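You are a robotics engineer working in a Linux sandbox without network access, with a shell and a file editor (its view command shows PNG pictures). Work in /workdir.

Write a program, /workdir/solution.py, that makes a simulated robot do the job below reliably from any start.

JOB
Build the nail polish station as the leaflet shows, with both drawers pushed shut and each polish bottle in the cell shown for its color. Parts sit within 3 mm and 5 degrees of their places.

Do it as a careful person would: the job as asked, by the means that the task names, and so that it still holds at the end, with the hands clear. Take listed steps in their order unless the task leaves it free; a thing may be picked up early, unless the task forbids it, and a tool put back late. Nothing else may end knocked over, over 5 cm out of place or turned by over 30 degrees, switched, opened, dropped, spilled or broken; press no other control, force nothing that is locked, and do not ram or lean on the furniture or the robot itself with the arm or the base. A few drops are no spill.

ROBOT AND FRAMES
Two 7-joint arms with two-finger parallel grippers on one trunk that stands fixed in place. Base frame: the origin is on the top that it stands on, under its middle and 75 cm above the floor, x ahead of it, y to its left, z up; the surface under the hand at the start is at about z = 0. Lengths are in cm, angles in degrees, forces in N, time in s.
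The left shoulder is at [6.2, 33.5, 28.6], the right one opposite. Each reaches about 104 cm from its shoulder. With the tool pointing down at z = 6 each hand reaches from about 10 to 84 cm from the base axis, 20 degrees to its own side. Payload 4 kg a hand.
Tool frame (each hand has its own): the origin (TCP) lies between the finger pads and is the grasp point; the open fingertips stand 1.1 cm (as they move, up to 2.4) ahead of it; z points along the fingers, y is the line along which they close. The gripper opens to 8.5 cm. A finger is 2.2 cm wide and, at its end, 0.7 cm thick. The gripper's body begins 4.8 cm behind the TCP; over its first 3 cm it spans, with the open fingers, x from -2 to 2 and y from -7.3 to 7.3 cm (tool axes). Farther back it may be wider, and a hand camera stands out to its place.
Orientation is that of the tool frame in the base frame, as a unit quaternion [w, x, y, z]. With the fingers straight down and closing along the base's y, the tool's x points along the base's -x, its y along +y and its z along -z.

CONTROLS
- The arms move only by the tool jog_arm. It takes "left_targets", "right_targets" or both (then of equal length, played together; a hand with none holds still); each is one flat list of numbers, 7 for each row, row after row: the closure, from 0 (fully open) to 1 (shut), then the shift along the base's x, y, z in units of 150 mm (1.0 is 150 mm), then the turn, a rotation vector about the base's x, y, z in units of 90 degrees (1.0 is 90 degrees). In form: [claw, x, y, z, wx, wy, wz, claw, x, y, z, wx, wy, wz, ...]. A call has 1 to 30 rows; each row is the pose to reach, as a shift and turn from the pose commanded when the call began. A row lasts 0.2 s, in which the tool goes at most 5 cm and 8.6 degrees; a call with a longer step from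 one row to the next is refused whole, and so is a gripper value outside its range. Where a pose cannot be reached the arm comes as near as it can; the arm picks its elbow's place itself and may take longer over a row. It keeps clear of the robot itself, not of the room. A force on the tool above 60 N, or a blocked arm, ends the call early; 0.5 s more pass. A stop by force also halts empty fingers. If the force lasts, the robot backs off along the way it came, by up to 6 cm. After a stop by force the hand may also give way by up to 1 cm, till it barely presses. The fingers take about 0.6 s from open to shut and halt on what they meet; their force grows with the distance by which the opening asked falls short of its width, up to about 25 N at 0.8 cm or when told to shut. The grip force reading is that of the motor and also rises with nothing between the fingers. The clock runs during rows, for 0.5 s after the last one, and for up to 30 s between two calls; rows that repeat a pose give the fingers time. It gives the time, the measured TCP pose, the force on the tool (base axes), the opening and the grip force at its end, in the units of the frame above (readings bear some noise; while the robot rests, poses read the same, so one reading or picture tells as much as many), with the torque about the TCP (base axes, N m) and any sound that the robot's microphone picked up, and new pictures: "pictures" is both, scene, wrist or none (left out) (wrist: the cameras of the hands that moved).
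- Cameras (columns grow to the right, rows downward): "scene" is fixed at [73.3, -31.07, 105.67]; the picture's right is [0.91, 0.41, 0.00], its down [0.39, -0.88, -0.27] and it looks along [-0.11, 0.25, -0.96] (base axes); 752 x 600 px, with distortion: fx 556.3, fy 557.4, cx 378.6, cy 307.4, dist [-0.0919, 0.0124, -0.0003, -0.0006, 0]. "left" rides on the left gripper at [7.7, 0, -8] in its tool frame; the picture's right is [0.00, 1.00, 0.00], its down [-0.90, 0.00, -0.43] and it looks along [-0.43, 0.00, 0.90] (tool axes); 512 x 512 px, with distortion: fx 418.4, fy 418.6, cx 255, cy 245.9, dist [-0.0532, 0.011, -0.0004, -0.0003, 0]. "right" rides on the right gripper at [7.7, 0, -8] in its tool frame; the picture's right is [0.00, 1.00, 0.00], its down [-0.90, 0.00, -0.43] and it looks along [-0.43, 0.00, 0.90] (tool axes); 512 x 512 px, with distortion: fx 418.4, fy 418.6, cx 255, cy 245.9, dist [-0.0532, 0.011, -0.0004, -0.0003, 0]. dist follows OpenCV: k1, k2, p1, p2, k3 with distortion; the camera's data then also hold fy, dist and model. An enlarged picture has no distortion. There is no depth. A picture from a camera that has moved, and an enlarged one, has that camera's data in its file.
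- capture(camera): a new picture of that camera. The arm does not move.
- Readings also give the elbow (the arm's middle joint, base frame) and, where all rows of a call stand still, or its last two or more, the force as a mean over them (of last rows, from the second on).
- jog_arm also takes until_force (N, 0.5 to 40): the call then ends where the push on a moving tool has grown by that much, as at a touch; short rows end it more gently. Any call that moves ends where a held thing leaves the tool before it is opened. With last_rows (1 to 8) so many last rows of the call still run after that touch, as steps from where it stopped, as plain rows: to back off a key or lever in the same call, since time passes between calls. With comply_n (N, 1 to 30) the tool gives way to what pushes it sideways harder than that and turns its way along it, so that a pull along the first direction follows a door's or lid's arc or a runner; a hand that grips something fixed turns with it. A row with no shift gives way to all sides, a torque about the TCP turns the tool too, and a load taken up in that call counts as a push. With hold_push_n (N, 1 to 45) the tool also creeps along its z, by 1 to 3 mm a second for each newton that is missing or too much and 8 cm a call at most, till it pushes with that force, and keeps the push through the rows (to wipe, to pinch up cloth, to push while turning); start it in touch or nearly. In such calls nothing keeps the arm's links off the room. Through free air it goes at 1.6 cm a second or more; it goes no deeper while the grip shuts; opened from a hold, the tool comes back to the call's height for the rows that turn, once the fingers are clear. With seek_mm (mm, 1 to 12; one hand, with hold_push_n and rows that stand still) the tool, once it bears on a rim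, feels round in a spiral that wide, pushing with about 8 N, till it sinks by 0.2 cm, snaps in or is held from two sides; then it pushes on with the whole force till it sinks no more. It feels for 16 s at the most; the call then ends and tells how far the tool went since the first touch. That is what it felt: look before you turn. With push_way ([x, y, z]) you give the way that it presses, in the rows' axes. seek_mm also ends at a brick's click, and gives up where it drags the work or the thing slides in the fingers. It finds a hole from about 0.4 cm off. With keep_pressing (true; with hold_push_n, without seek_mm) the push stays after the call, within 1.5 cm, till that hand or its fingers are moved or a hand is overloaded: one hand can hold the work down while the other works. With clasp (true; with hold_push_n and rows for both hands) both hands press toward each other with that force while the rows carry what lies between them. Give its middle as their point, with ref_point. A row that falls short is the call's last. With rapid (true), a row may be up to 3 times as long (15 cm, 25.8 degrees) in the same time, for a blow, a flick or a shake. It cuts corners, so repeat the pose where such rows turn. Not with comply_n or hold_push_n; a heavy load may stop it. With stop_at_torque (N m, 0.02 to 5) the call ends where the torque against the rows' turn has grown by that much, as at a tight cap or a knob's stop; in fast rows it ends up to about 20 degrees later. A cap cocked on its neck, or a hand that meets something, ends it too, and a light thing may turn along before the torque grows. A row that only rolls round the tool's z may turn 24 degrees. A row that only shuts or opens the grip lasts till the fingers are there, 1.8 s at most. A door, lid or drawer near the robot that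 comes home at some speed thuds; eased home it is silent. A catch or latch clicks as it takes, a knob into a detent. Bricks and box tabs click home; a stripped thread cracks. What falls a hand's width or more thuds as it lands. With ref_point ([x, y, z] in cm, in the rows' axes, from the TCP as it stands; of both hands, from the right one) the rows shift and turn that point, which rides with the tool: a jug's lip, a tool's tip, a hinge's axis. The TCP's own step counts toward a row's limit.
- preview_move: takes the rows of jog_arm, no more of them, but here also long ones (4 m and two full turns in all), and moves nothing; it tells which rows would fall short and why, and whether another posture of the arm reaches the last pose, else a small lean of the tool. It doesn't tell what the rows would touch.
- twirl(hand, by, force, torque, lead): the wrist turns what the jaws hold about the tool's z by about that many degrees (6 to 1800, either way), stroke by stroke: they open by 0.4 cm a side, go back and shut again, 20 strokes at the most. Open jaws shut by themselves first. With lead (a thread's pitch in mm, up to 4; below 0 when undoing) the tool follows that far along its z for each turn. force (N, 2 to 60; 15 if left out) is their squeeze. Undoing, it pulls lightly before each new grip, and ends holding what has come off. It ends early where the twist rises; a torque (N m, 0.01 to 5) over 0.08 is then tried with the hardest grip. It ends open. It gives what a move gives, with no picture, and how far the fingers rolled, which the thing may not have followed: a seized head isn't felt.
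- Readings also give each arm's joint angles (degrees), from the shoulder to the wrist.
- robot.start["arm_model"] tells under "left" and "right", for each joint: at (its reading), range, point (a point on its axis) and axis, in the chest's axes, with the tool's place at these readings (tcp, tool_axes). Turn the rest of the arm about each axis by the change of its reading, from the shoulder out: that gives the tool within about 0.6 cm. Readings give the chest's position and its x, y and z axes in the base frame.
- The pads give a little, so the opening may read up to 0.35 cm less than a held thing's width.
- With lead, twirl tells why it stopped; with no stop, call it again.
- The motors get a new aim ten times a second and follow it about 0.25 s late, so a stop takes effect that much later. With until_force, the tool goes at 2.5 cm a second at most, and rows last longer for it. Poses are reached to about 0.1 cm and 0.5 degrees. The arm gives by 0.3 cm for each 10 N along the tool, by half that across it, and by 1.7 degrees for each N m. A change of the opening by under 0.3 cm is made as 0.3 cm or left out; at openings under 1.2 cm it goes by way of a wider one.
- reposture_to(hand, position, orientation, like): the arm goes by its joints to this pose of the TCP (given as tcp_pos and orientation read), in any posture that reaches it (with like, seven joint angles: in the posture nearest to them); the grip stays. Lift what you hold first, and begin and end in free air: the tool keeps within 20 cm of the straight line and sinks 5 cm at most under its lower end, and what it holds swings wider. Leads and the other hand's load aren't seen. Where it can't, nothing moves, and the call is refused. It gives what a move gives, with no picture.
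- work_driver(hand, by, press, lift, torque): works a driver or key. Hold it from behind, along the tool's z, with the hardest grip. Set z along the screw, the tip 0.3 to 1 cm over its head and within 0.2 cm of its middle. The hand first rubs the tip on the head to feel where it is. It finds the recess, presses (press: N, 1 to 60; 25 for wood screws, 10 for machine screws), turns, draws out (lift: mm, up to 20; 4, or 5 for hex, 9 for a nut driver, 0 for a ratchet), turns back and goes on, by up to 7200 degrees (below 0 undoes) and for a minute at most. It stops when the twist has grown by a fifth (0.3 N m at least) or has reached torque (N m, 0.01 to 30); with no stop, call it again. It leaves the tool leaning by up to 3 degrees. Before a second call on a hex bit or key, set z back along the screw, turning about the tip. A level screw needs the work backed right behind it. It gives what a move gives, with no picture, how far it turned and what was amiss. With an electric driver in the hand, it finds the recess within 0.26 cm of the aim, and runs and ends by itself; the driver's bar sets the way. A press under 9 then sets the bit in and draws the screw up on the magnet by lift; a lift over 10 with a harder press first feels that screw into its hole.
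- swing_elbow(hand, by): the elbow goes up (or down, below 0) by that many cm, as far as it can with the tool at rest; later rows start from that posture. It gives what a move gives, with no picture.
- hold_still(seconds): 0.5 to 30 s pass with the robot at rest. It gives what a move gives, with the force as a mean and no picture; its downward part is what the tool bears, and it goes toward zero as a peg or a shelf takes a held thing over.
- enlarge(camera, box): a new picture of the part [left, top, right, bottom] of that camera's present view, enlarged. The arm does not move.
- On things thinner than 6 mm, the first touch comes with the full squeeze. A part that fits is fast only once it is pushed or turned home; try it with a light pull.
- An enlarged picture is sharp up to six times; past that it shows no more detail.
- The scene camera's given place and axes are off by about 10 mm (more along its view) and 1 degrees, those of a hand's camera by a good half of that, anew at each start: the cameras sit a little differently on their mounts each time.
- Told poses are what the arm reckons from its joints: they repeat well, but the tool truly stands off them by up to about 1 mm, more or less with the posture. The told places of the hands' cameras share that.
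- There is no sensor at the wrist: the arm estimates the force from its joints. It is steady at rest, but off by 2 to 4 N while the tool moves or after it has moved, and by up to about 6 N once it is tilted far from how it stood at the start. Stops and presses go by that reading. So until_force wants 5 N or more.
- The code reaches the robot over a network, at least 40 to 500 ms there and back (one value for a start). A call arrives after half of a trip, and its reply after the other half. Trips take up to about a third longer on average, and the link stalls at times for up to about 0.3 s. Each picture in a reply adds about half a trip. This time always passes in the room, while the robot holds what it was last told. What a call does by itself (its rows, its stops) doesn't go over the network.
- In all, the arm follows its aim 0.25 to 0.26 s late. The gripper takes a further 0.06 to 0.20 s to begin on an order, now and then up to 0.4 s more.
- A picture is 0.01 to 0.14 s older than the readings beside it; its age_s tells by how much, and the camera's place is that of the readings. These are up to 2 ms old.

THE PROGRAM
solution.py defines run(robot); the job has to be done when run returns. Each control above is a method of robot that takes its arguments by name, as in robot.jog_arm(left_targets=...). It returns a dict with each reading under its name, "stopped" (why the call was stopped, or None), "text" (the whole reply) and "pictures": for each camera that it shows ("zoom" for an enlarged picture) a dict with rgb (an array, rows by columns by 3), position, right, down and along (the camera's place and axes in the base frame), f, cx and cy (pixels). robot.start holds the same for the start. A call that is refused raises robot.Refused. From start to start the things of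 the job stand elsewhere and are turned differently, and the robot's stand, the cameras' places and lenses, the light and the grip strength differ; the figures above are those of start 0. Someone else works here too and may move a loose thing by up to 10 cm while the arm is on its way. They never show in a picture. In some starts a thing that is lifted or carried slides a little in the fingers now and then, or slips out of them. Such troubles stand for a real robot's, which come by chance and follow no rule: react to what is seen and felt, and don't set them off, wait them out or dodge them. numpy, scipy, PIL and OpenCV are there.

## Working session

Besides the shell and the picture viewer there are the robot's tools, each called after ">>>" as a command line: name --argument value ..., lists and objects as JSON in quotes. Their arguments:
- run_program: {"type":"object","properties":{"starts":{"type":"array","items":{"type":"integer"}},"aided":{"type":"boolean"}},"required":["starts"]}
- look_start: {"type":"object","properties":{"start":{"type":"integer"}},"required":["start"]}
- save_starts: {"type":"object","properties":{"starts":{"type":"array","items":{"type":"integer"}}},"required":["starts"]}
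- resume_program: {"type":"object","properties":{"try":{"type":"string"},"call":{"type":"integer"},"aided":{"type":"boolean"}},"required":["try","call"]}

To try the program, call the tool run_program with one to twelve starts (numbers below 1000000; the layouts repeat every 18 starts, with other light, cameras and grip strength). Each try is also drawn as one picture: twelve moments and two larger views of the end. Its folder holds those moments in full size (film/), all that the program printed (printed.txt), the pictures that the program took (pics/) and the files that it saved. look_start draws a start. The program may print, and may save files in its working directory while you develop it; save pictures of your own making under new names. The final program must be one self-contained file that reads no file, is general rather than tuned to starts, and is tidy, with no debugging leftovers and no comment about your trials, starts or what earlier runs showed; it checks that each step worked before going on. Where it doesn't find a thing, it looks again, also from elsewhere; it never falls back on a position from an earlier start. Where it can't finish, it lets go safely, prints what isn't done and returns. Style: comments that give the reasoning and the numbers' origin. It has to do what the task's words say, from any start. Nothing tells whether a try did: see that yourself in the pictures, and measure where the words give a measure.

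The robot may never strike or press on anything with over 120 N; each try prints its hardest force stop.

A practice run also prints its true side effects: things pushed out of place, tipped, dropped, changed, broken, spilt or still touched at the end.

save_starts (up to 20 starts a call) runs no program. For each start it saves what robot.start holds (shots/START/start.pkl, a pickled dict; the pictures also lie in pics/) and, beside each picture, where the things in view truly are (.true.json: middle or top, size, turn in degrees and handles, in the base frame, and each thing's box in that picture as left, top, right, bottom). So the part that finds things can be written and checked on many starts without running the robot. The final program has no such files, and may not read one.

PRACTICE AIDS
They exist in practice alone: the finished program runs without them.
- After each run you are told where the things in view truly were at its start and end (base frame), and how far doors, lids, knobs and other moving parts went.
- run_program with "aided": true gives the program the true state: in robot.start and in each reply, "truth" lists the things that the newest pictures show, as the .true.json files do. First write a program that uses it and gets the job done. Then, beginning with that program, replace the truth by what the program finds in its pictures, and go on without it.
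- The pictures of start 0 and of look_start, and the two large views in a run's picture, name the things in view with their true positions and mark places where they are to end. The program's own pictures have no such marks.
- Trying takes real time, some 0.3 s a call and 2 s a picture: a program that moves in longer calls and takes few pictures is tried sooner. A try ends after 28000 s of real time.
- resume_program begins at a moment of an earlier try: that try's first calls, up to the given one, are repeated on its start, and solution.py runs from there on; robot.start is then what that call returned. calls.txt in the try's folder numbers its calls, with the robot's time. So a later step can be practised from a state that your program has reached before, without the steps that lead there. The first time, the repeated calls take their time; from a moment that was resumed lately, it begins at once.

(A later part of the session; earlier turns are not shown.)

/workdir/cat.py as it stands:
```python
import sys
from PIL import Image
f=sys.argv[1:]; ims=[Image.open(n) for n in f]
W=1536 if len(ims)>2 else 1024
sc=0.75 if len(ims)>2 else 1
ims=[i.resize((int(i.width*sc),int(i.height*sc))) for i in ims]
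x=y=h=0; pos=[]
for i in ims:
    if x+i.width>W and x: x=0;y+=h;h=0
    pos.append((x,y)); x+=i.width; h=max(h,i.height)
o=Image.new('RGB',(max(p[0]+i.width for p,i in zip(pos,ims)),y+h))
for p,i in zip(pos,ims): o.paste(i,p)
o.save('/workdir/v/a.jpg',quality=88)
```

>>> run_program --starts '[21,23,29,33,34,19,22,26,27,35,39,47]'

```text
start 21: the program ran to its end; ended at 1280 s after 680 calls; force stops 0; side effects: none; picture: runs/034_start21/film.png
truly, at the start (base frame, cm): station base middle [56.3, 2.7, 0.9], turned -71.0 degrees; short panel middle [81.2, -29.1, 3.1], turned 135.0 degrees; short panel middle [75.5, -23.5, 3.1], turned 135.0 degrees; short panel middle [69.9, -17.8, 3.1], turned 135.0 degrees; long panel middle [68.2, -27.9, 3.1], turned 135.0 degrees; bamboo tray middle [19.0, 6.2, 2.8], turned -138.0 degrees; small drawer middle [38.7, 13.2, 2.7], turned 135.0 degrees; small drawer middle [30.2, 21.7, 2.7], turned 135.0 degrees; long divider middle [65.4, -30.8, 1.9], turned 135.0 degrees; short divider middle [78.3, -26.3, 1.9], turned 135.0 degrees; short divider middle [72.7, -20.6, 1.9], turned 135.0 degrees; short divider middle [67.0, -15.0, 1.9], turned 135.0 degrees; polish bottle middle [79.8, -12.7, 4.8], turned -165.0 degrees; polish bottle middle [22.7, 33.2, 1.7], turned -143.0 degrees; polish bottle middle [43.5, 22.3, 4.4], turned 135.0 degrees; polish bottle middle [91.5, -25.2, 3.6], turned -129.0 degrees
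truly, at the end (base frame, cm): station base middle [56.3, 2.7, 0.9], turned -71.0 degrees; bamboo tray middle [57.1, 2.9, 7.8], turned -71.0 degrees; small drawer middle [57.3, -1.6, 3.7], turned -71.0 degrees; small drawer middle [54.4, 6.6, 3.7], turned -71.0 degrees; long divider middle [56.1, 2.6, 8.3], turned 109.0 degrees; short divider middle [57.6, -1.4, 8.3], turned -71.0 degrees; short divider middle [56.1, 2.6, 8.3], turned 109.0 degrees; short divider middle [54.7, 6.5, 8.3], turned 109.0 degrees; polish bottle middle [52.0, 7.8, 10.4], turned -115.0 degrees; polish bottle middle [53.4, 3.9, 10.4], turned 121.0 degrees; polish bottle middle [54.9, -0.2, 10.4], turned 154.0 degrees; polish bottle middle [56.2, -4.1, 10.4], turned -64.0 degrees; polish bottle middle [56.0, 9.2, 10.4], turned 114.0 degrees; polish bottle middle [57.4, 5.3, 10.4], turned 72.0 degrees; polish bottle middle [58.8, 1.3, 10.4], turned 124.0 degrees; polish bottle middle [60.2, -2.7, 10.4], turned -103.0 degrees
the orange bottle: no grip on the orange bottle suits both where it is and where it goes
DONE real 2279 cpu 262

start 23: the program ran to its end; ended at 1526 s after 703 calls; force stops 0; side effects: none; picture: runs/034_start23/film.png
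truly, at the start (base frame, cm): station base middle [47.6, -3.5, 0.9], turned 91.0 degrees; short panel middle [51.8, -43.0, 3.1], turned 90.0 degrees; short panel middle [51.8, -35.0, 3.1], turned 90.0 degrees; short panel middle [51.8, -27.0, 3.1], turned 90.0 degrees; long panel middle [43.5, -33.0, 3.1], turned 90.0 degrees; bamboo tray middle [35.7, 32.4, 2.8], turned -102.0 degrees; small drawer middle [51.7, 17.0, 2.7], turned 90.0 degrees; small drawer middle [51.7, 29.0, 2.7], turned 90.0 degrees; long divider middle [39.5, -33.0, 1.9], turned 90.0 degrees; short divider middle [51.8, -39.0, 1.9], turned 90.0 degrees; short divider middle [51.8, -31.0, 1.9], turned 90.0 degrees; short divider middle [51.8, -23.0, 1.9], turned 90.0 degrees; polish bottle middle [61.2, -30.0, 4.8], turned 90.0 degrees; polish bottle middle [64.2, 32.6, 4.4], turned 94.0 degrees; polish bottle middle [59.0, 39.1, 3.6], turned 140.0 degrees; polish bottle middle [61.2, -42.0, 4.8], turned 90.0 degrees
truly, at the end (base frame, cm): station base middle [47.4, -3.5, 0.9], turned 91.0 degrees; short panel middle [47.1, 5.3, 3.5], turned 91.0 degrees; short panel middle [47.4, -12.3, 3.5], turned 91.0 degrees; short panel middle [47.3, -3.5, 3.5], turned 91.0 degrees; bamboo tray middle [46.7, -3.4, 7.8], turned 91.0 degrees; small drawer middle [47.7, 0.9, 3.7], turned 91.0 degrees; small drawer middle [47.9, -7.8, 3.7], turned 91.0 degrees; long divider middle [47.8, -3.4, 8.3], turned 91.0 degrees; short divider middle [47.7, 0.9, 8.3], turned 91.0 degrees; short divider middle [47.8, -3.4, 8.3], turned 91.0 degrees; short divider middle [47.8, -7.7, 8.3], turned 91.0 degrees; polish bottle middle [49.9, -9.7, 10.4], turned 166.0 degrees; polish bottle middle [49.8, -5.5,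 10.4], turned 110.0 degrees; polish bottle middle [49.7, -1.3, 10.4], turned 126.0 degrees; polish bottle middle [49.8, 3.0, 10.4], turned 91.0 degrees; polish bottle middle [45.8, -9.7, 10.4], turned -112.0 degrees
the second drawer: no grip on the drawer suits both where it is and where it goes
DONE real 2503 cpu 275

start 29: the program ran to its end; ended at 1298 s after 692 calls; force stops 0; side effects: none; picture: runs/034_start29/film.png
truly, at the start (base frame, cm): station base middle [44.7, 3.3, 0.9], turned -13.0 degrees; short panel middle [74.1, -22.1, 3.1], turned 135.0 degrees; short panel middle [68.4, -16.4, 3.1], turned 135.0 degrees; short panel middle [62.8, -10.7, 3.1], turned 135.0 degrees; long panel middle [61.2, -20.9, 3.1], turned 135.0 degrees; bamboo tray middle [17.8, 15.0, 2.8], turned 135.0 degrees; small drawer middle [31.6, 20.3, 2.7], turned 135.0 degrees; small drawer middle [23.1, 28.8, 2.7], turned 135.0 degrees; long divider middle [58.3, -23.7, 1.9], turned 135.0 degrees; short divider middle [71.3, -19.2, 1.9], turned 135.0 degrees; short divider middle [65.6, -13.6, 1.9], turned 135.0 degrees; short divider middle [60.0, -7.9, 1.9], turned 135.0 degrees; polish bottle middle [71.6, -6.2, 4.8], turned 135.0 degrees; polish bottle middle [27.9, 37.8, 4.4], turned 135.0 degrees; polish bottle middle [22.6, 42.7, 3.6], turned -109.0 degrees; polish bottle middle [82.5, -20.3, 3.6], turned -79.0 degrees
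truly, at the end (base frame, cm): station base middle [45.2, 5.1, 0.9], turned -12.0 degrees; bamboo tray middle [45.3, 5.8, 7.8], turned -12.0 degrees; long divider middle [45.1, 4.9, 8.3], turned 168.0 degrees; short divider middle [49.2, 4.0, 8.3], turned 167.0 degrees; short divider middle [45.1, 4.9, 8.3], turned 167.0 degrees; short divider middle [41.0, 5.8, 8.3], turned 168.0 degrees; polish bottle middle [38.6, 4.2, 10.4], turned -165.0 degrees; polish bottle middle [42.6, 3.2, 10.4], turned 80.0 degrees; polish bottle middle [46.7, 2.4, 10.4], turned -98.0 degrees; polish bottle middle [50.8, 1.5, 10.4], turned 13.0 degrees; polish bottle middle [39.4, 8.3, 10.4], turned 44.0 degrees; polish bottle middle [43.5, 7.4, 10.4], turned -163.0 degrees; polish bottle middle [47.6, 6.5, 10.4], turned 137.0 degrees; polish bottle middle [51.7, 5.6, 10.4], turned -163.0 degrees; small mirror middle [46.3, 10.3, 12.8], turned 168.0 degrees; polish station leaflet middle [25.4, -20.1, 13.3], turned 131.0 degrees
the orange bottle: the left arm was stopped: stopped in row 5 (left hand): the held thing left the tool; the commanded pose is now the measured one
DONE real 2259 cpu 255

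start 33: the program ran to its end; ended at 1652 s after 854 calls; force stops 0; side effects: none; picture: runs/034_start33/film.png
truly, at the start (base frame, cm): station base middle [57.8, 0.8, 0.9], turned 70.0 degrees; short panel middle [81.2, -29.1, 3.1], turned 135.0 degrees; short panel middle [75.5, -23.5, 3.1], turned 135.0 degrees; short panel middle [69.9, -17.8, 3.1], turned 135.0 degrees; long panel middle [68.2, -27.9, 3.1], turned 135.0 degrees; bamboo tray middle [18.5, 9.8, 2.8], turned 145.0 degrees; small drawer middle [37.9, 16.4, 2.7], turned -39.0 degrees; small drawer middle [30.3, 22.2, 2.7], turned 140.0 degrees; long divider middle [65.4, -30.8, 1.9], turned 135.0 degrees; short divider middle [78.3, -26.3, 1.9], turned 135.0 degrees; short divider middle [72.7, -20.6, 1.9], turned 135.0 degrees; short divider middle [67.0, -15.0, 1.9], turned 135.0 degrees; polish bottle middle [85.4, -16.0, 4.8], turned 58.0 degrees; polish bottle middle [24.7, 35.4, 1.7], turned -126.0 degrees; polish bottle middle [43.5, 24.0, 4.4], turned 140.0 degrees; polish bottle middle [87.1, -21.8, 4.8], turned 135.0 degrees
truly, at the end (base frame, cm): station base middle [55.1, 3.6, 0.9], turned 70.0 degrees; bamboo tray middle [54.9, 4.5, 8.2], turned 69.0 degrees; small drawer middle [57.1, 7.6, 3.7], turned 70.0 degrees; small drawer middle [54.0, -0.7, 3.7], turned 70.0 degrees; long divider middle [55.9, 4.1, 8.7], turned 69.0 degrees; short divider middle [57.4, 8.2, 8.7], turned -111.0 degrees; short divider middle [55.9, 4.2, 8.7], turned -111.0 degrees; short divider middle [54.4, 0.2, 8.7], turned 69.0 degrees; polish bottle middle [55.6, -2.5, 10.8], turned 141.0 degrees; polish bottle middle [57.1, 1.5, 10.8], turned 73.0 degrees;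 polish bottle middle [58.6, 5.4, 10.8], turned 149.0 degrees; polish bottle middle [60.2, 9.4, 10.8], turned 174.0 degrees; polish bottle middle [51.7, -1.0, 10.8], turned 164.0 degrees; polish bottle middle [53.3, 3.0, 10.8], turned 174.0 degrees; polish bottle middle [54.7, 6.9, 10.8], turned -60.0 degrees; polish bottle middle [56.3, 10.9, 10.8], turned -35.0 degrees
the tray: the tray does not go in
the orange bottle: no grip on the orange bottle suits both where it is and where it goes
DONE real 2651 cpu 317

start 34: the program ran to its end; ended at 1526 s after 701 calls; force stops 0; side effects: none; picture: runs/034_start34/film.png
truly, at the start (base frame, cm): station base middle [54.7, -2.4, 0.9], turned -18.0 degrees; short panel middle [81.2, -29.1, 3.1], turned 135.0 degrees; short panel middle [75.5, -23.5, 3.1], turned 135.0 degrees; short panel middle [69.9, -17.8, 3.1], turned 135.0 degrees; long panel middle [68.2, -27.9, 3.1], turned 135.0 degrees; bamboo tray middle [18.4, 6.8, 2.8], turned 44.0 degrees; small drawer middle [38.7, 13.2, 2.7], turned 135.0 degrees; small drawer middle [30.2, 21.7, 2.7], turned 135.0 degrees; long divider middle [65.4, -30.8, 1.9], turned 135.0 degrees; short divider middle [78.3, -26.3, 1.9], turned 135.0 degrees; short divider middle [72.7, -20.6, 1.9], turned 135.0 degrees; short divider middle [67.0, -15.0, 1.9], turned 135.0 degrees; polish bottle middle [78.6, -13.3, 4.8], turned 135.0 degrees; polish bottle middle [29.6, 39.5, 1.7], turned -130.0 degrees; polish bottle middle [43.5, 22.3, 4.4], turned 135.0 degrees; polish bottle middle [88.0, -35.2, 1.7], turned -137.0 degrees
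truly, at the end (base frame, cm): station base middle [54.7, -2.4, 0.9], turned -18.0 degrees; long panel middle [56.5, 3.0, 3.5], turned 162.0 degrees; bamboo tray middle [55.1, -1.7, 7.8], turned -18.0 degrees; long divider middle [54.8, -2.6, 8.3], turned 162.0 degrees; short divider middle [58.8, -3.9, 8.3], turned 162.0 degrees; short divider middle [54.8, -2.6, 8.3], turned 162.0 degrees; short divider middle [50.7, -1.3, 8.3], turned 162.0 degrees; polish bottle middle [48.1, -2.7, 10.4], turned -168.0 degrees; polish bottle middle [52.1, -4.0, 10.4], turned 128.0 degrees; polish bottle middle [56.2, -5.3, 10.4], turned 86.0 degrees; polish bottle middle [60.1, -6.6, 10.4], turned 45.0 degrees; polish bottle middle [49.4, 1.4, 10.4], turned 147.0 degrees; polish bottle middle [53.5, 0.1, 10.4], turned 132.0 degrees; polish bottle middle [57.4, -1.3, 10.4], turned 49.0 degrees; polish bottle middle [61.5, -2.6, 10.4], turned 132.0 degrees; small mirror middle [56.6, 2.7, 12.8], turned 162.0 degrees
the orange bottle: no grip on the orange bottle suits both where it is and where it goes
the green bottle: no grip on the green bottle suits both where it is and where it goes
DONE real 2493 cpu 279

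start 19: the program ran to its end; ended at 1527 s after 725 calls; force stops 0; side effects: none; picture: runs/034_start19/film.png
truly, at the start (base frame, cm): station base middle [48.9, -4.7, 0.9], turned 70.0 degrees; short panel middle [81.2, -29.1, 3.1], turned 135.0 degrees; short panel middle [75.5, -23.5, 3.1], turned 135.0 degrees; short panel middle [69.9, -17.8, 3.1], turned 135.0 degrees; long panel middle [68.2, -27.9, 3.1], turned 135.0 degrees; bamboo tray middle [24.7, 8.1, 2.8], turned 137.0 degrees; small drawer middle [38.4, 13.9, 2.7], turned 137.0 degrees; small drawer middle [29.6, 22.1, 2.7], turned 137.0 degrees; long divider middle [65.4, -30.8, 1.9], turned 135.0 degrees; short divider middle [78.3, -26.3, 1.9], turned 135.0 degrees; short divider middle [72.7, -20.6, 1.9], turned 135.0 degrees; short divider middle [67.0, -15.0, 1.9], turned 135.0 degrees; polish bottle middle [78.6, -13.3, 4.8], turned 135.0 degrees; polish bottle middle [36.4, 32.6, 4.4], turned -125.0 degrees; polish bottle middle [46.2, 20.0, 4.4], turned -32.0 degrees; polish bottle middle [81.4, -35.0, 3.6], turned 139.0 degrees
truly, at the end (base frame, cm): station base middle [47.4, -4.2, 0.9], turned 70.0 degrees; short panel middle [50.3, 4.2, 3.5], turned -110.0 degrees; bamboo tray middle [46.8, -3.8, 7.8], turned 70.0 degrees; small drawer middle [46.3, -8.5, 3.7], turned 70.0 degrees; small drawer middle [49.3, -0.2, 3.7], turned 70.0 degrees; long divider middle [47.8, -4.2, 8.3], turned 70.0 degrees; short divider middle [49.2, -0.2, 8.3], turned -110.0 degrees; short divider middle [47.8, -4.2, 8.3], turned -110.0 degrees; short divider middle [46.3, -8.1, 8.3], turned 70.0 degrees; polish bottle middle [47.6, -10.8, 10.4], turned 130.0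 degrees; polish bottle middle [49.0, -6.8, 10.4], turned -116.0 degrees; polish bottle middle [50.5, -2.9, 10.4], turned -23.0 degrees; polish bottle middle [51.9, 1.1, 10.4], turned -136.0 degrees; polish bottle middle [43.7, -9.4, 10.4], turned 148.0 degrees; polish bottle middle [45.1, -5.4, 10.4], turned -75.0 degrees; polish bottle middle [46.6, -1.4, 10.4], turned -127.0 degrees
the teal bottle: no grip on the teal bottle suits both where it is and where it goes
the purple bottle: no grip on the purple bottle suits both where it is and where it goes
the purple bottle: no grip on the purple bottle suits both where it is and where it goes
DONE real 2508 cpu 284

start 22: the program ran to its end; ended at 1676 s after 940 calls; force stops 0; side effects: red lacquer broken; picture: runs/034_start22/film.png
truly, at the start (base frame, cm): station base middle [48.8, -5.1, 0.9], turned 25.0 degrees; short panel middle [81.2, -29.1, 3.1], turned 135.0 degrees; short panel middle [75.5, -23.5, 3.1], turned 135.0 degrees; short panel middle [69.9, -17.8, 3.1], turned 135.0 degrees; long panel middle [68.2, -27.9, 3.1], turned 135.0 degrees; bamboo tray middle [14.7, 7.8, 2.8], turned -47.0 degrees; small drawer middle [35.3, 11.8, 2.7], turned -101.0 degrees; small drawer middle [24.4, 27.9, 2.5], turned -142.0 degrees; long divider middle [65.4, -30.8, 1.9], turned 135.0 degrees; short divider middle [78.3, -26.3, 1.9], turned 135.0 degrees; short divider middle [72.7, -20.6, 1.9], turned 135.0 degrees; short divider middle [67.0, -15.0, 1.9], turned 135.0 degrees; polish bottle middle [76.7, -9.8, 4.8], turned -130.0 degrees; polish bottle middle [32.2, 32.6, 4.4], turned -41.0 degrees; polish bottle middle [45.4, 23.9, 4.4], turned -152.0 degrees; polish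 bottle middle [83.7, -34.2, 3.6], turned 99.0 degrees
truly, at the end (base frame, cm): station base middle [46.4, -4.2, 0.9], turned 25.0 degrees; short panel middle [54.3, -0.3, 3.5], turned -155.0 degrees; long panel middle [44.1, 0.9, 3.5], turned 25.0 degrees; bamboo tray middle [46.2, -3.6, 7.8], turned 24.0 degrees; small drawer middle [50.6, -2.7, 3.7], turned 25.0 degrees; long divider middle [46.6, -4.5, 8.3], turned -156.0 degrees; short divider middle [50.5, -2.7, 8.3], turned -156.0 degrees; short divider middle [46.6, -4.5, 8.3], turned -155.0 degrees; short divider middle [42.7, -6.2, 8.3], turned -156.0 degrees; polish bottle middle [-1269.1, 119.0, -6074.6], turned -66.0 degrees; polish bottle middle [32.2, 32.6, 4.4], turned -41.0 degrees; polish bottle middle [45.4, 23.9, 4.4], turned -152.0 degrees; polish bottle middle [83.7, -34.2, 3.6], turned 99.0 degrees; polish bottle middle [40.0, -5.2, 10.4], turned 144.0 degrees; polish bottle middle [43.8, -3.4, 10.4], turned 12.0 degrees; polish bottle middle [47.7, -1.6, 10.4], turned 115.0 degrees
the second drawer: no grip on the drawer suits both where it is and where it goes
the second drawer: the drawer is not shut yet
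the long divider: the left arm was stopped: stopped in row 5 (left hand): the held thing left the tool; the commanded pose is now the measured one
the left divider: the right arm was stopped: stopped in row 5 (right hand): the held thing left the tool; the commanded pose is now the measured one
the teal bottle: the right arm was stopped: stopped in row 6 (right hand): the held thing left the tool; the commanded pose is now the measured one
the red bottle: the right arm was stopped: stopped in row 6 (right hand): the held thing left the tool; the commanded pose is now the measured one
the red bottle: the red bottle is nowhere to be seen
the red bottle: the red bottle is nowhere to be seen
the red bottle: the red bottle is nowhere to be seen
the red bottle: the red bottle is nowhere to be seen
the red bottle: the red bottle is nowhere to be seen
the red bottle: the red bottle is nowhere to be seen
the red bottle: the red bottle is nowhere to be seen
the red bottle: the red bottle is nowhere to be seen
the red bottle: the red bottle is nowhere to be seen
FAILED the red bottle real 2299 cpu 210

start 26: the program ran to its end; ended at 1282 s after 691 calls; force stops 0; side effects: none; picture: runs/034_start26/film.png
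truly, at the start (base frame, cm): station base middle [47.3, -4.5, 0.9], turned -37.0 degrees; short panel middle [51.8, -43.0, 3.1], turned 90.0 degrees; short panel middle [51.8, -35.0, 3.1], turned 90.0 degrees; short panel middle [51.8, -27.0, 3.1], turned 90.0 degrees; long panel middle [43.5, -33.0, 3.1], turned 90.0 degrees; bamboo tray middle [36.3, 30.6, 2.8], turned -90.0 degrees; small drawer middle [51.4, 16.6, 2.7], turned 89.0 degrees; small drawer middle [51.5, 28.6, 2.7], turned 89.0 degrees; long divider middle [39.5, -33.0, 1.9], turned 90.0 degrees; short divider middle [51.8, -39.0, 1.9], turned 90.0 degrees; short divider middle [51.8, -31.0, 1.9], turned 90.0 degrees; short divider middle [51.8, -23.0, 1.9], turned 90.0 degrees; polish bottle middle [61.2, -30.0, 4.8], turned 90.0 degrees; polish bottle middle [61.4, 31.4, 4.4], turned 89.0 degrees; polish bottle middle [49.6, 39.4, 3.6], turned -178.0 degrees; polish bottle middle [48.9, -52.5, 1.7], turned -180.0 degrees
truly, at the end (base frame, cm): station base middle [54.7, -1.3, 0.9], turned -19.0 degrees; short panel middle [63.1, -3.9, 3.5], turned 162.0 degrees; bamboo tray middle [54.9, -0.5, 7.8], turned -19.0 degrees; small drawer middle [58.6, -3.1, 3.7], turned -19.0 degrees; small drawer middle [50.3, -0.3, 3.7], turned -19.0 degrees; long divider middle [54.6, -1.5, 8.3], turned 161.0 degrees; short divider middle [58.6, -2.8, 8.3], turned 161.0 degrees; short divider middle [54.6, -1.4, 8.3], turned 161.0 degrees; short divider middle [50.6, -0.1, 8.3], turned 162.0 degrees; polish bottle middle [47.9, -1.4, 10.4], turned 147.0 degrees; polish bottle middle [52.0, -2.8, 10.4], turned 26.0 degrees; polish bottle middle [56.0, -4.1, 10.4], turned 104.0 degrees; polish bottle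 middle [59.9, -5.4, 10.4], turned 64.0 degrees; polish bottle middle [49.3, 2.6, 10.4], turned 40.0 degrees; polish bottle middle [53.3, 1.2, 10.4], turned -159.0 degrees; polish bottle middle [57.2, -0.1, 10.4], turned 63.0 degrees
the green bottle: no grip on the green bottle suits both where it is and where it goes
DONE real 2135 cpu 239

start 27: the program ran to its end; ended at 1228 s after 682 calls; force stops 0; side effects: none; picture: runs/034_start27/film.png
truly, at the start (base frame, cm): station base middle [59.7, -4.0, 0.9], turned -145.0 degrees; short panel middle [81.2, -29.1, 3.1], turned 135.0 degrees; short panel middle [75.5, -23.5, 3.1], turned 135.0 degrees; short panel middle [69.9, -17.8, 3.1], turned 135.0 degrees; long panel middle [68.2, -27.9, 3.1], turned 135.0 degrees; bamboo tray middle [20.3, 10.8, 2.8], turned 137.0 degrees; small drawer middle [40.1, 12.3, 2.7], turned 56.0 degrees; small drawer middle [30.3, 22.0, 2.7], turned 134.0 degrees; long divider middle [65.4, -30.8, 1.9], turned 135.0 degrees; short divider middle [78.3, -26.3, 1.9], turned 135.0 degrees; short divider middle [72.7, -20.6, 1.9], turned 135.0 degrees; short divider middle [67.0, -15.0, 1.9], turned 135.0 degrees; polish bottle middle [80.7, -12.0, 4.8], turned 127.0 degrees; polish bottle middle [35.2, 31.0, 4.4], turned 134.0 degrees; polish bottle middle [43.9, 25.9, 4.4], turned -140.0 degrees; polish bottle middle [90.1, -22.6, 4.8], turned -168.0 degrees
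truly, at the end (base frame, cm): station base middle [59.7, -4.0, 0.9], turned -145.0 degrees; short panel middle [52.6, -9.1, 3.5], turned -145.0 degrees; short panel middle [67.1, 1.0, 3.5], turned 35.0 degrees; short panel middle [59.9, -4.1, 3.5], turned -145.0 degrees; bamboo tray middle [60.3, -4.5, 7.8], turned -145.0 degrees; small drawer middle [63.1, -1.1, 3.7], turned -145.0 degrees; small drawer middle [55.9, -6.1, 3.7], turned -145.0 degrees; long divider middle [59.7, -3.6, 8.3], turned -145.0 degrees; short divider middle [56.2, -6.0, 8.3], turned -145.0 degrees; short divider middle [59.7, -3.6, 8.3], turned -145.0 degrees; short divider middle [63.2, -1.2, 8.3], turned -145.0 degrees; polish bottle middle [63.8, 1.7, 10.4], turned 117.0 degrees; polish bottle middle [60.3, -0.6, 10.4], turned 80.0 degrees; polish bottle middle [56.8, -3.1, 10.4], turned -121.0 degrees; polish bottle middle [53.3, -5.5, 10.4], turned -178.0 degrees; polish bottle middle [66.1, -1.7, 10.4], turned -112.0 degrees
the long divider: no grip on the long divider suits both where it is and where it goes
DONE real 2102 cpu 259

start 35: the program ran to its end; ended at 1030 s after 514 calls; force stops 0; side effects: none; picture: runs/034_start35/film.png
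truly, at the start (base frame, cm): station base middle [49.5, -2.6, 0.9], turned 20.0 degrees; short panel middle [51.8, -43.0, 3.1], turned 90.0 degrees; short panel middle [51.8, -35.0, 3.1], turned 90.0 degrees; short panel middle [51.8, -27.0, 3.1], turned 90.0 degrees; long panel middle [43.5, -33.0, 3.1], turned 90.0 degrees; bamboo tray middle [38.2, 23.0, 2.8], turned 90.0 degrees; small drawer middle [51.7, 17.0, 2.7], turned 90.0 degrees; small drawer middle [52.3, 36.7, 2.6], turned 22.0 degrees; long divider middle [39.5, -33.0, 1.9], turned 90.0 degrees; short divider middle [51.8, -39.0, 1.9], turned 90.0 degrees; short divider middle [51.8, -31.0, 1.9], turned 90.0 degrees; short divider middle [51.8, -23.0, 1.9], turned 90.0 degrees; polish bottle middle [61.2, -30.0, 4.8], turned 90.0 degrees; polish bottle middle [61.5, 32.0, 4.4], turned 90.0 degrees; polish bottle middle [61.5, 20.0, 4.4], turned 90.0 degrees; polish bottle middle [43.2, -45.1, 4.8], turned 36.0 degrees
truly, at the end (base frame, cm): station base middle [49.0, -1.0, 0.9], turned 18.0 degrees; short panel middle [57.3, 1.9, 3.5], turned -162.0 degrees; short panel middle [40.6, -3.6, 3.5], turned -161.0 degrees; bamboo tray middle [48.8, -0.3, 7.8], turned 18.0 degrees; small drawer middle [45.0, -2.8, 3.7], turned 18.0 degrees; small drawer middle [53.3, 0.0, 3.7], turned 18.0 degrees; long divider middle [39.5, -33.0, 1.9], turned 90.0 degrees; short divider middle [51.8, -39.0, 1.9], turned 90.0 degrees; short divider middle [51.8, -31.0, 1.9], turned 90.0 degrees; short divider middle [51.8, -23.0, 1.9], turned 90.0 degrees; polish bottle middle [61.2, -30.0, 4.8], turned 90.0 degrees; polish bottle middle [61.5, 32.0, 4.4], turned 90.0 degrees; polish bottle middle [61.5,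 20.0, 4.4], turned 90.0 degrees; polish bottle middle [43.2, -45.1, 4.8], turned 36.0 degrees; polish bottle middle [61.5, 26.0, 4.4], turned 90.0 degrees; polish bottle middle [48.0, 19.9, 2.5], turned -150.0 degrees
the first drawer: the drawer is not shut yet
the first drawer: the drawer is not shut yet
the first drawer: the drawer is not shut yet
the first drawer: the drawer is not shut yet
the first drawer: the drawer is not shut yet
the first drawer: the drawer is not shut yet
the first drawer: the drawer is not shut yet
the first drawer: the drawer is not shut yet
the second drawer: no grip on the drawer suits both where it is and where it goes
the second drawer: the drawer is not shut yet
the second drawer: the drawer is not shut yet
the second drawer: the drawer is not shut yet
the second drawer: the drawer is not shut yet
the second drawer: the drawer is not shut yet
the second drawer: the drawer is not shut yet
the second drawer: the drawer is not shut yet
the second drawer: the drawer is not shut yet
the second drawer: the drawer is not shut yet
FAILED the second drawer real 1355 cpu 122

start 39: the program ran to its end; ended at 1850 s after 872 calls; force stops 0; side effects: red lacquer broken; picture: runs/034_start39/film.png
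truly, at the start (base frame, cm): station base middle [56.3, 2.7, 0.9], turned -71.0 degrees; short panel middle [81.2, -29.1, 3.1], turned 135.0 degrees; short panel middle [75.5, -23.5, 3.1], turned 135.0 degrees; short panel middle [69.9, -17.8, 3.1], turned 135.0 degrees; long panel middle [68.2, -27.9, 3.1], turned 135.0 degrees; bamboo tray middle [19.0, 6.2, 2.8], turned -138.0 degrees; small drawer middle [38.7, 13.2, 2.7], turned 135.0 degrees; small drawer middle [30.2, 21.7, 2.7], turned 135.0 degrees; long divider middle [65.4, -30.8, 1.9], turned 135.0 degrees; short divider middle [78.3, -26.3, 1.9], turned 135.0 degrees; short divider middle [72.7, -20.6, 1.9], turned 135.0 degrees; short divider middle [67.0, -15.0, 1.9], turned 135.0 degrees; polish bottle middle [79.8, -12.7, 4.8], turned -165.0 degrees; polish bottle middle [22.7, 33.2, 1.7], turned -143.0 degrees; polish bottle middle [43.5, 22.3, 4.4], turned 135.0 degrees; polish bottle middle [91.5, -25.2, 3.6], turned -129.0 degrees
truly, at the end (base frame, cm): station base middle [56.3, 2.7, 0.9], turned -71.0 degrees; long panel middle [61.6, 4.5, 3.5], turned 109.0 degrees; bamboo tray middle [57.0, 2.9, 7.8], turned -71.0 degrees; long divider middle [56.0, 2.5, 8.3], turned -71.0 degrees; short divider middle [57.4, -1.5, 8.3], turned 109.0 degrees; short divider middle [56.1, 2.6, 8.3], turned 109.0 degrees; short divider middle [54.7, 6.6, 8.3], turned 109.0 degrees; polish bottle middle [-1266.0, 119.8, -6071.4], turned -158.0 degrees; polish bottle middle [22.7, 33.2, 1.7], turned -143.0 degrees; polish bottle middle [43.5, 22.3, 4.4], turned 135.0 degrees; polish bottle middle [91.5, -25.2, 3.6], turned -129.0 degrees; polish bottle middle [56.0, 9.3, 10.4], turned 115.0 degrees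; polish bottle middle [57.3, 5.2, 10.4], turned 71.0 degrees; polish bottle middle [58.7, 1.3, 10.4], turned 124.0 degrees; polish bottle middle [60.1, -2.7, 10.4], turned -104.0 degrees; small mirror middle [62.6, -33.6, 5.9], turned 135.0 degrees
the red bottle: the right arm was stopped: stopped in row 7 (right hand): the held thing left the tool; the commanded pose is now the measured one
the red bottle: the red bottle is nowhere to be seen
the red bottle: the red bottle is nowhere to be seen
the red bottle: the red bottle is nowhere to be seen
the red bottle: the red bottle is nowhere to be seen
the red bottle: the red bottle is nowhere to be seen
the red bottle: the red bottle is nowhere to be seen
the red bottle: the red bottle is nowhere to be seen
the red bottle: the red bottle is nowhere to be seen
the red bottle: the red bottle is nowhere to be seen
FAILED the red bottle real 2535 cpu 203

start 47: the program ran to its end; ended at 1292 s after 707 calls; force stops 0; side effects: none; picture: runs/034_start47/film.png
truly, at the start (base frame, cm): station base middle [44.7, 3.3, 0.9], turned -13.0 degrees; short panel middle [74.1, -22.1, 3.1], turned 135.0 degrees; short panel middle [68.4, -16.4, 3.1], turned 135.0 degrees; short panel middle [62.8, -10.7, 3.1], turned 135.0 degrees; long panel middle [61.2, -20.9, 3.1], turned 135.0 degrees; bamboo tray middle [17.8, 15.0, 2.8], turned 135.0 degrees; small drawer middle [31.6, 20.3, 2.7], turned 135.0 degrees; small drawer middle [23.1, 28.8, 2.7], turned 135.0 degrees; long divider middle [58.3, -23.7, 1.9], turned 135.0 degrees; short divider middle [71.3, -19.2, 1.9], turned 135.0 degrees; short divider middle [65.6, -13.6, 1.9], turned 135.0 degrees; short divider middle [60.0, -7.9,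 1.9], turned 135.0 degrees; polish bottle middle [71.6, -6.2, 4.8], turned 135.0 degrees; polish bottle middle [27.9, 37.8, 4.4], turned 135.0 degrees; polish bottle middle [22.6, 42.7, 3.6], turned -109.0 degrees; polish bottle middle [82.5, -20.3, 3.6], turned -79.0 degrees
truly, at the end (base frame, cm): station base middle [45.1, 4.9, 0.9], turned -13.0 degrees; short panel middle [53.7, 3.1, 3.5], turned 167.0 degrees; long panel middle [46.3, 10.3, 3.5], turned 167.0 degrees; bamboo tray middle [45.3, 5.5, 7.8], turned -13.0 degrees; small drawer middle [49.3, 3.5, 3.7], turned -13.0 degrees; small drawer middle [40.7, 5.5, 3.7], turned -13.0 degrees; long divider middle [45.1, 4.6, 8.3], turned 167.0 degrees; short divider middle [49.3, 3.6, 8.3], turned 167.0 degrees; short divider middle [45.1, 4.6, 8.3], turned 167.0 degrees; short divider middle [41.0, 5.6, 8.3], turned 167.0 degrees; polish bottle middle [38.4, 4.0, 10.4], turned -162.0 degrees; polish bottle middle [42.6, 3.0, 10.4], turned 62.0 degrees; polish bottle middle [46.7, 2.0, 10.4], turned 163.0 degrees; polish bottle middle [50.8, 1.1, 10.4], turned 28.0 degrees; polish bottle middle [39.4, 8.0, 10.4], turned 49.0 degrees; polish bottle middle [43.5, 7.0, 10.4], turned 123.0 degrees
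the left panel: the right arm was stopped: stopped in row 5 (right hand): the held thing left the tool; the commanded pose is now the measured one
DONE real 2258 cpu 265
```

```bash
cd /workdir
for s in 22 39; do grep -n -B7 -A2 "STOP" runs/034_start$s/trace.txt | tail -11 | cut -c1-170; done; python3 cat.py $(ls runs/034_start39/tr/*refit.jpg | tail -2 | head -1) $(ls runs/034_start39/tr/*trouble.jpg | head -1) $(ls runs/034_start22/tr/*refit.jpg | tail -2| head -1) $(ls runs/034_start22/tr/*trouble.jpg | sed -n 6p)
```

```text
--
579-579 c616 t1142 bottle red bottle 0.0 0.88 0.85
580-580 c616 t1142 bottle red bottle 90.0 0.6 0.32
581-581 c616 t1142 bottle red bottle 90.0 0.56 0.21
582-582 c616 t1142 bottle red bottle 0.57 0.88 0.99
583-583 c616 t1142 refit red bottle True
584-584 c616 t1142 approach red bottle 0.24 0.47
585-585 c618 t1146 grip red bottle 1.49 1.45
586:586 c619 t1148 STOP  lift/move/line/nudge/rows stopped in row 6 (right hand): the held thing left the tool; the commanded pose is now the measured one
587-587 c620 t1148 trouble  the right arm was stopped: stopped in row 6 (right hand): the held thing left the tool; the commanded pose is now the measured one
588-588 c620 t1148 CK  trouble
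531-531 c547 t1198 bottle red bottle 0.0 0.87 0.84
532-532 c547 t1198 bottle red bottle 90.0 0.61 0.32
533-533 c547 t1198 bottle red bottle 90.0 0.57 0.23
534-534 c547 t1198 bottle red bottle 0.5 0.87 0.94
535-535 c547 t1198 refit red bottle True
536-536 c547 t1198 approach red bottle 0.16 0.74
537-537 c549 t1203 grip red bottle 1.5 1.45
538:538 c550 t1206 STOP  lift/move/line/nudge/rows stopped in row 7 (right hand): the held thing left the tool; the commanded pose is now the measured one
539-539 c551 t1206 trouble  the right arm was stopped: stopped in row 7 (right hand): the held thing left the tool; the commanded pose is now the measured one
540-540 c551 t1206 CK  trouble
```

View /workdir/v/a.jpg

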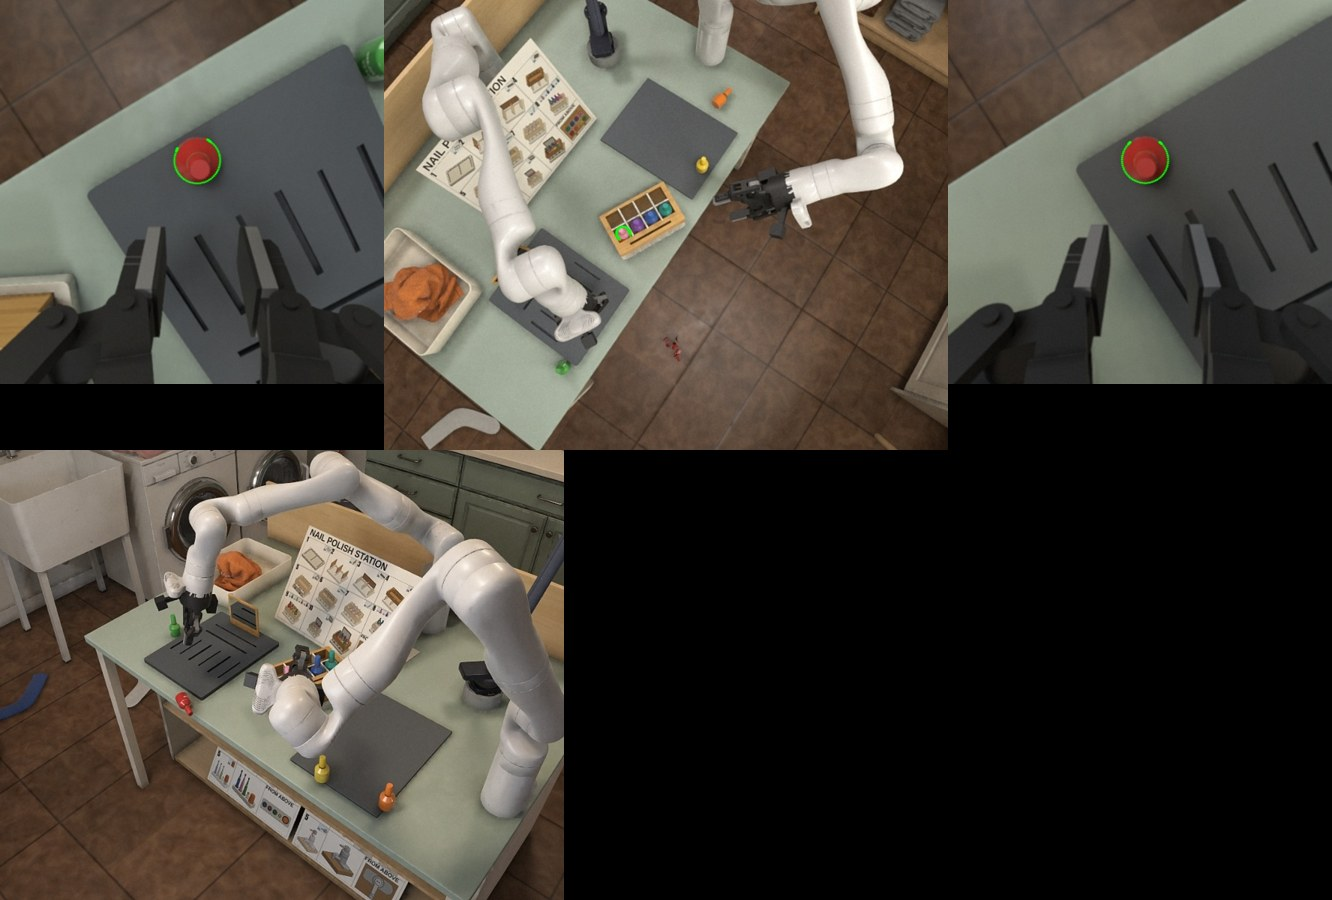

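```bash
cd /workdir && awk '/CK  the long panel/{p=1} p{print} /CK  the tray/{exit}' runs/034_start33/trace.txt | grep -vE "confirm|settle" | cut -c1-175 | awk 'NR<16 || NR>60' | head -70; grep -E " shut drawer" runs/03[24]*/trace.txt | awk '{print $1,$(NF-1),$NF}' | sed 's/runs.0//; s/_start/:/; s/.trace.txt:[0-9]*//' | tr '\n' ';'
```

```text
184 c174 t345 CK  the long panel
185 c174 t345 plan tray right [-0.48 4.42 3.96 -179.01 0 -18.82] 1.05
187 c180 t358 approach tray 0.13 0.24
189 c182 t361 approach tray 0.13 0.92
190 c184 t365 grip tray 2.84 2.85
191 c189 t375 reconcile base 0.72 0.71 [0.01 0.01 -0.01 -0.07 0.08 0.02]
192 c189 t375 measure tray [-0.02 -0.02 0.01 -0.01 0.46 0.19] [-0.13 -0.04 0.01 -0.09 -0.12 0.11]
195 c190 t378 CK  over tray
196 c198 t394 reconcile base 0.82 0.85 [-0 -0.01 0 0.06 0 0.01]
197 c198 t394 measure tray [0.01 -0.02 -0.07 -0.07 -0.07 0.06] [0.03 -0.03 -0.24 -0.03 -0.03 0.01]
200 c200 t399 lower tray 0.0 0.16 [1.5 -1.6 5.5] None
201 c202 t399 reconcile base 0.92 0.93 [0 0 0 -0.02 0 0]
202 c202 t399 measure tray [-0.02 -0.03 0.05 0.04 -0.08 0.38] [-0.1 0.12 -0.09 -0.06 -0.08 -0.08]
205 c202 t399 home tray 0.33 -0.29 [-0.25 0.06 -0.21 0.31 -0.26 -0.42]
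206 c210 t418 reconcile base 0.89 0.91 [0.03 0.01 0.04 0.06 -0.03 0.01]
283 c307 t610 reconcile base 0.86 0.91 [0.02 0.01 0.04 0.08 -0 0]
284 c307 t610 measure tray [-0.05 -0.02 0.04 -0.51 -2.01 0.19] [-0.19 0.09 -0.11 0.14 0.17 0.1]
287 c309 t615 lower tray 0.0 -0.18 [-0.1 -1.3 -0.8] None
288 c311 t615 reconcile base 0.91 0.91 [0 0 -0 -0 0.01 0]
289 c311 t615 measure tray [-0.02 -0.03 0.04 -0.03 -2.34 0.3] [-0.02 0.01 -0.12 -0.1 -0.03 0.01]
292 c311 t615 home tray 0.2 -0.31 [-0.19 0.03 -0.25 0.57 0.01 -0.01]
293 c319 t634 reconcile base 0.88 0.92 [0.02 0 0.02 0.06 0.01 -0.01]
294 c319 t634 measure tray [-0.12 -0.02 0.01 -0.55 -2.26 0.2] [-0.15 0.12 -0.17 0.16 0.18 0.19]
297 c321 t639 lower tray 0.0 -0.06 [3.2 -0.6 2.9] None
298 c323 t639 reconcile base 0.89 0.89 [0 0 -0 0 0.02 0]
299 c323 t639 measure tray [-0.04 -0.03 0.03 -0.2 -2.68 0.29] [-0.06 0.03 -0.15 -0.11 -0.07 -0.02]
302 c323 t639 home tray 0.2 -0.3 [-0.16 0.1 -0.27 0.31 -0 -0.01]
303 c331 t658 reconcile base 0.88 0.9 [0.02 0.01 0.04 0.07 -0.01 0]
304 c331 t658 measure tray [-0.05 -0.02 0.04 -0.69 -2.39 0.14] [-0.18 0.09 -0.09 0.05 0.16 0.07]
307 c333 t663 lower tray 0.0 0.13 [2 -0.3 4.7] None
308 c335 t663 reconcile base 0.88 0.88 [0 0 -0 0.01 0.01 0.01]
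309 c335 t663 measure tray [-0.01 -0.03 0.06 -0.11 -2.54 0.29] [-0.06 0.02 -0.21 -0.12 -0.05 0.01]
312 c335 t663 home tray 0.08 0.2 [0.04 0.06 0.15 0.4 -0.07 -0.03]
313 c339 t669 reconcile base 0.87 0.87 [0 0 -0 -0 0.01 0.01]
314 c339 t669 verify tray 0.07 0.21 [0.04 0.05 0.16 0.31 -0.1 0.01]
317 c339 t669 CK  the tray
32:18 0.03 0.98;32:18 0.04 0.98;32:20 0.04 1.0;32:20 0.31 0.94;32:21 -0.02 0.95;32:21 0.29 0.94;32:24 0.07 1.0;32:24 0.08 1.0;32:25 0.3 0.96;32:25 0.34 0.94;32:28 0.17 0.81;32:28 0.07 0.58;32:29 -0.09 0.97;32:29 0.22 0.92;32:30 0.1 1.0;32:30 0.06 1.0;32:31 0.12 0.99;32:31 0.07 0.94;32:32 0.17 0.89;32:32 0.15 0.98;32:33 0.43 0.9;34:19 0.08 1.0;34:19 0.2 0.95;34:21 0.25 0.94;34:21 0.01 0.93;34:22 -0.08 0.42;34:22 0.07 0.15;34:22 0.1 0.22;34:23 0.05 1.0;34:23 0.15 1.0;34:26 0.1 1.0;34:26 -0.0 0.51;34:27 0.29 0.99;34:27 0.1 0.46;34:29 -0.04 0.98;34:29 0.27 0.96;34:33 0.1 0.97;34:33 -0.14 0.96;34:34 -0.01 0.98;34:34 0.13 1.0;34:35 0.15 0.0;34:35 0.14 0.05;34:35 0.09 0.04;34:35 0.06 0.05;34:35 -0.0 0.05;34:35 0.02 0.1;34:35 -0.03 0.09;34:35 0.01 0.17;34:35 -0.23 0.22;34:35 -0.03 0.0;34:35 -0.05 0.02;34:35 -0.03 0.02;34:35 0.03 0.02;34:35 0.01 0.02;34:35 -0.02 0.02;34:35 -0.03 0.02;34:35 -0.0 0.02;34:35 0.02 0.02;34:39 0.03 0.96;34:39 0.17 1.0;34:47 0.2 0.98;34:47 0.23 0.98;
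```

```bash
cd /workdir && awk '/CK  the long panel/{p=1} p{print} /CK  the tray/{exit}' runs/034_start33/trace.txt | grep -E "lower|home|trouble|plan" | cut -c1-120; echo; grep -hE "(verify|home) tray" runs/034*/trace.txt | grep -v xx | awk '{$1="";$2="";$3="";print}' | grep verify; python3 cat.py runs/034_start33/tr/202_measure.jpg runs/034_start33/tr/314_verify.jpg; cp v/a.jpg v/b.jpg; python3 cat.py $(ls runs/034_start35/tr/*shut.jpg | head -1) $(ls runs/034_start22/tr/*shut.jpg | sed -n 2p)
```

```text
185 c174 t345 plan tray right [-0.48 4.42 3.96 -179.01 0 -18.82] 1.05
200 c200 t399 lower tray 0.0 0.16 [1.5 -1.6 5.5] None
205 c202 t399 home tray 0.33 -0.29 [-0.25 0.06 -0.21 0.31 -0.26 -0.42]
210 c212 t423 lower tray 0.0 -0.2 [1.6 -1.1 0.5] None
215 c214 t423 home tray 0.16 -0.32 [-0.14 0.07 -0.28 0.32 0.05 -0.03]
220 c224 t446 lower tray 0.0 -0.0 [1.4 0.8 3] None
224 c226 t446 home tray 0.15 -0.39 [-0.14 0.02 -0.33 0.26 0.19 -0.03]
229 c236 t468 lower tray 0.0 -0.12 [2.9 -1.3 1.6] None
234 c238 t468 home tray 0.16 -0.28 [-0.13 0.05 -0.2 0.36 -0.25 -0.11]
239 c248 t493 lower tray 0.0 -0.14 [0.1 -0.5 1.3] None
244 c250 t493 home tray 0.33 -0.32 [-0.28 0.12 -0.29 0.16 -0.05 -0.14]
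249 c260 t517 lower tray 0.0 -0.24 [2.1 -1.4 -0.1] None
254 c262 t517 home tray 0.33 -0.3 [-0.21 0.22 -0.24 0.58 -0.05 -0.15]
259 c272 t541 lower tray 0.0 -0.15 [-0.2 -1.5 0.3] None
264 c274 t541 home tray 0.2 -0.3 [-0.17 -0.01 -0.27 0.35 0 -0.18]
265 c276 t544 trouble  the tray does not go in
266 c276 t544 CK  trouble
277 c297 t591 lower tray 0.0 -0.08 [3.3 -2.2 1.9] None
282 c299 t591 home tray 0.17 -0.28 [-0.16 0.04 -0.25 0.28 -0 0.05]
287 c309 t615 lower tray 0.0 -0.18 [-0.1 -1.3 -0.8] None
292 c311 t615 home tray 0.2 -0.31 [-0.19 0.03 -0.25 0.57 0.01 -0.01]
297 c321 t639 lower tray 0.0 -0.06 [3.2 -0.6 2.9] None
302 c323 t639 home tray 0.2 -0.3 [-0.16 0.1 -0.27 0.31 -0 -0.01]
307 c333 t663 lower tray 0.0 0.13 [2 -0.3 4.7] None
312 c335 t663 home tray 0.08 0.2 [0.04 0.06 0.15 0.4 -0.07 -0.03]

   verify tray 0.02 0.03 [0.01 0.01 0.01 -0.02 -0.11 -0.07]
   verify tray 0.17 -0.06 [-0.02 0.1 -0 -0.05 -0.27 -0.28]
   verify tray 0.33 -0.2 [-0.17 -0.15 -0.15 -0.24 0.17 0.55]
   verify tray 0.07 0.02 [-0.01 -0.03 0.01 0.06 0.06 0.16]
   verify tray 0.1 0.04 [0.03 0.05 0.01 0.1 0.11 0.25]
   verify tray 0.04 -0.07 [-0 -0 -0.04 -0.11 0.08 0.15]
   verify tray 0.12 0.03 [0.04 0.08 0.02 0.15 0 -0.18]
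   verify tray 0.07 0.21 [0.04 0.05 0.16 0.31 -0.1 0.01]
   verify tray 0.31 -0.1 [0.3 -0.01 -0.06 -0.13 -0.16 0.07]
   verify tray 0.06 -0.04 [-0 0.02 -0.03 -0.07 0.03 0.19]
   verify tray 0.19 -0.03 [-0.03 0.12 -0 0.1 0.11 0.35]
   verify tray 0.07 0.07 [0.05 -0.03 0.02 -0.14 0.18 -0.05]
```

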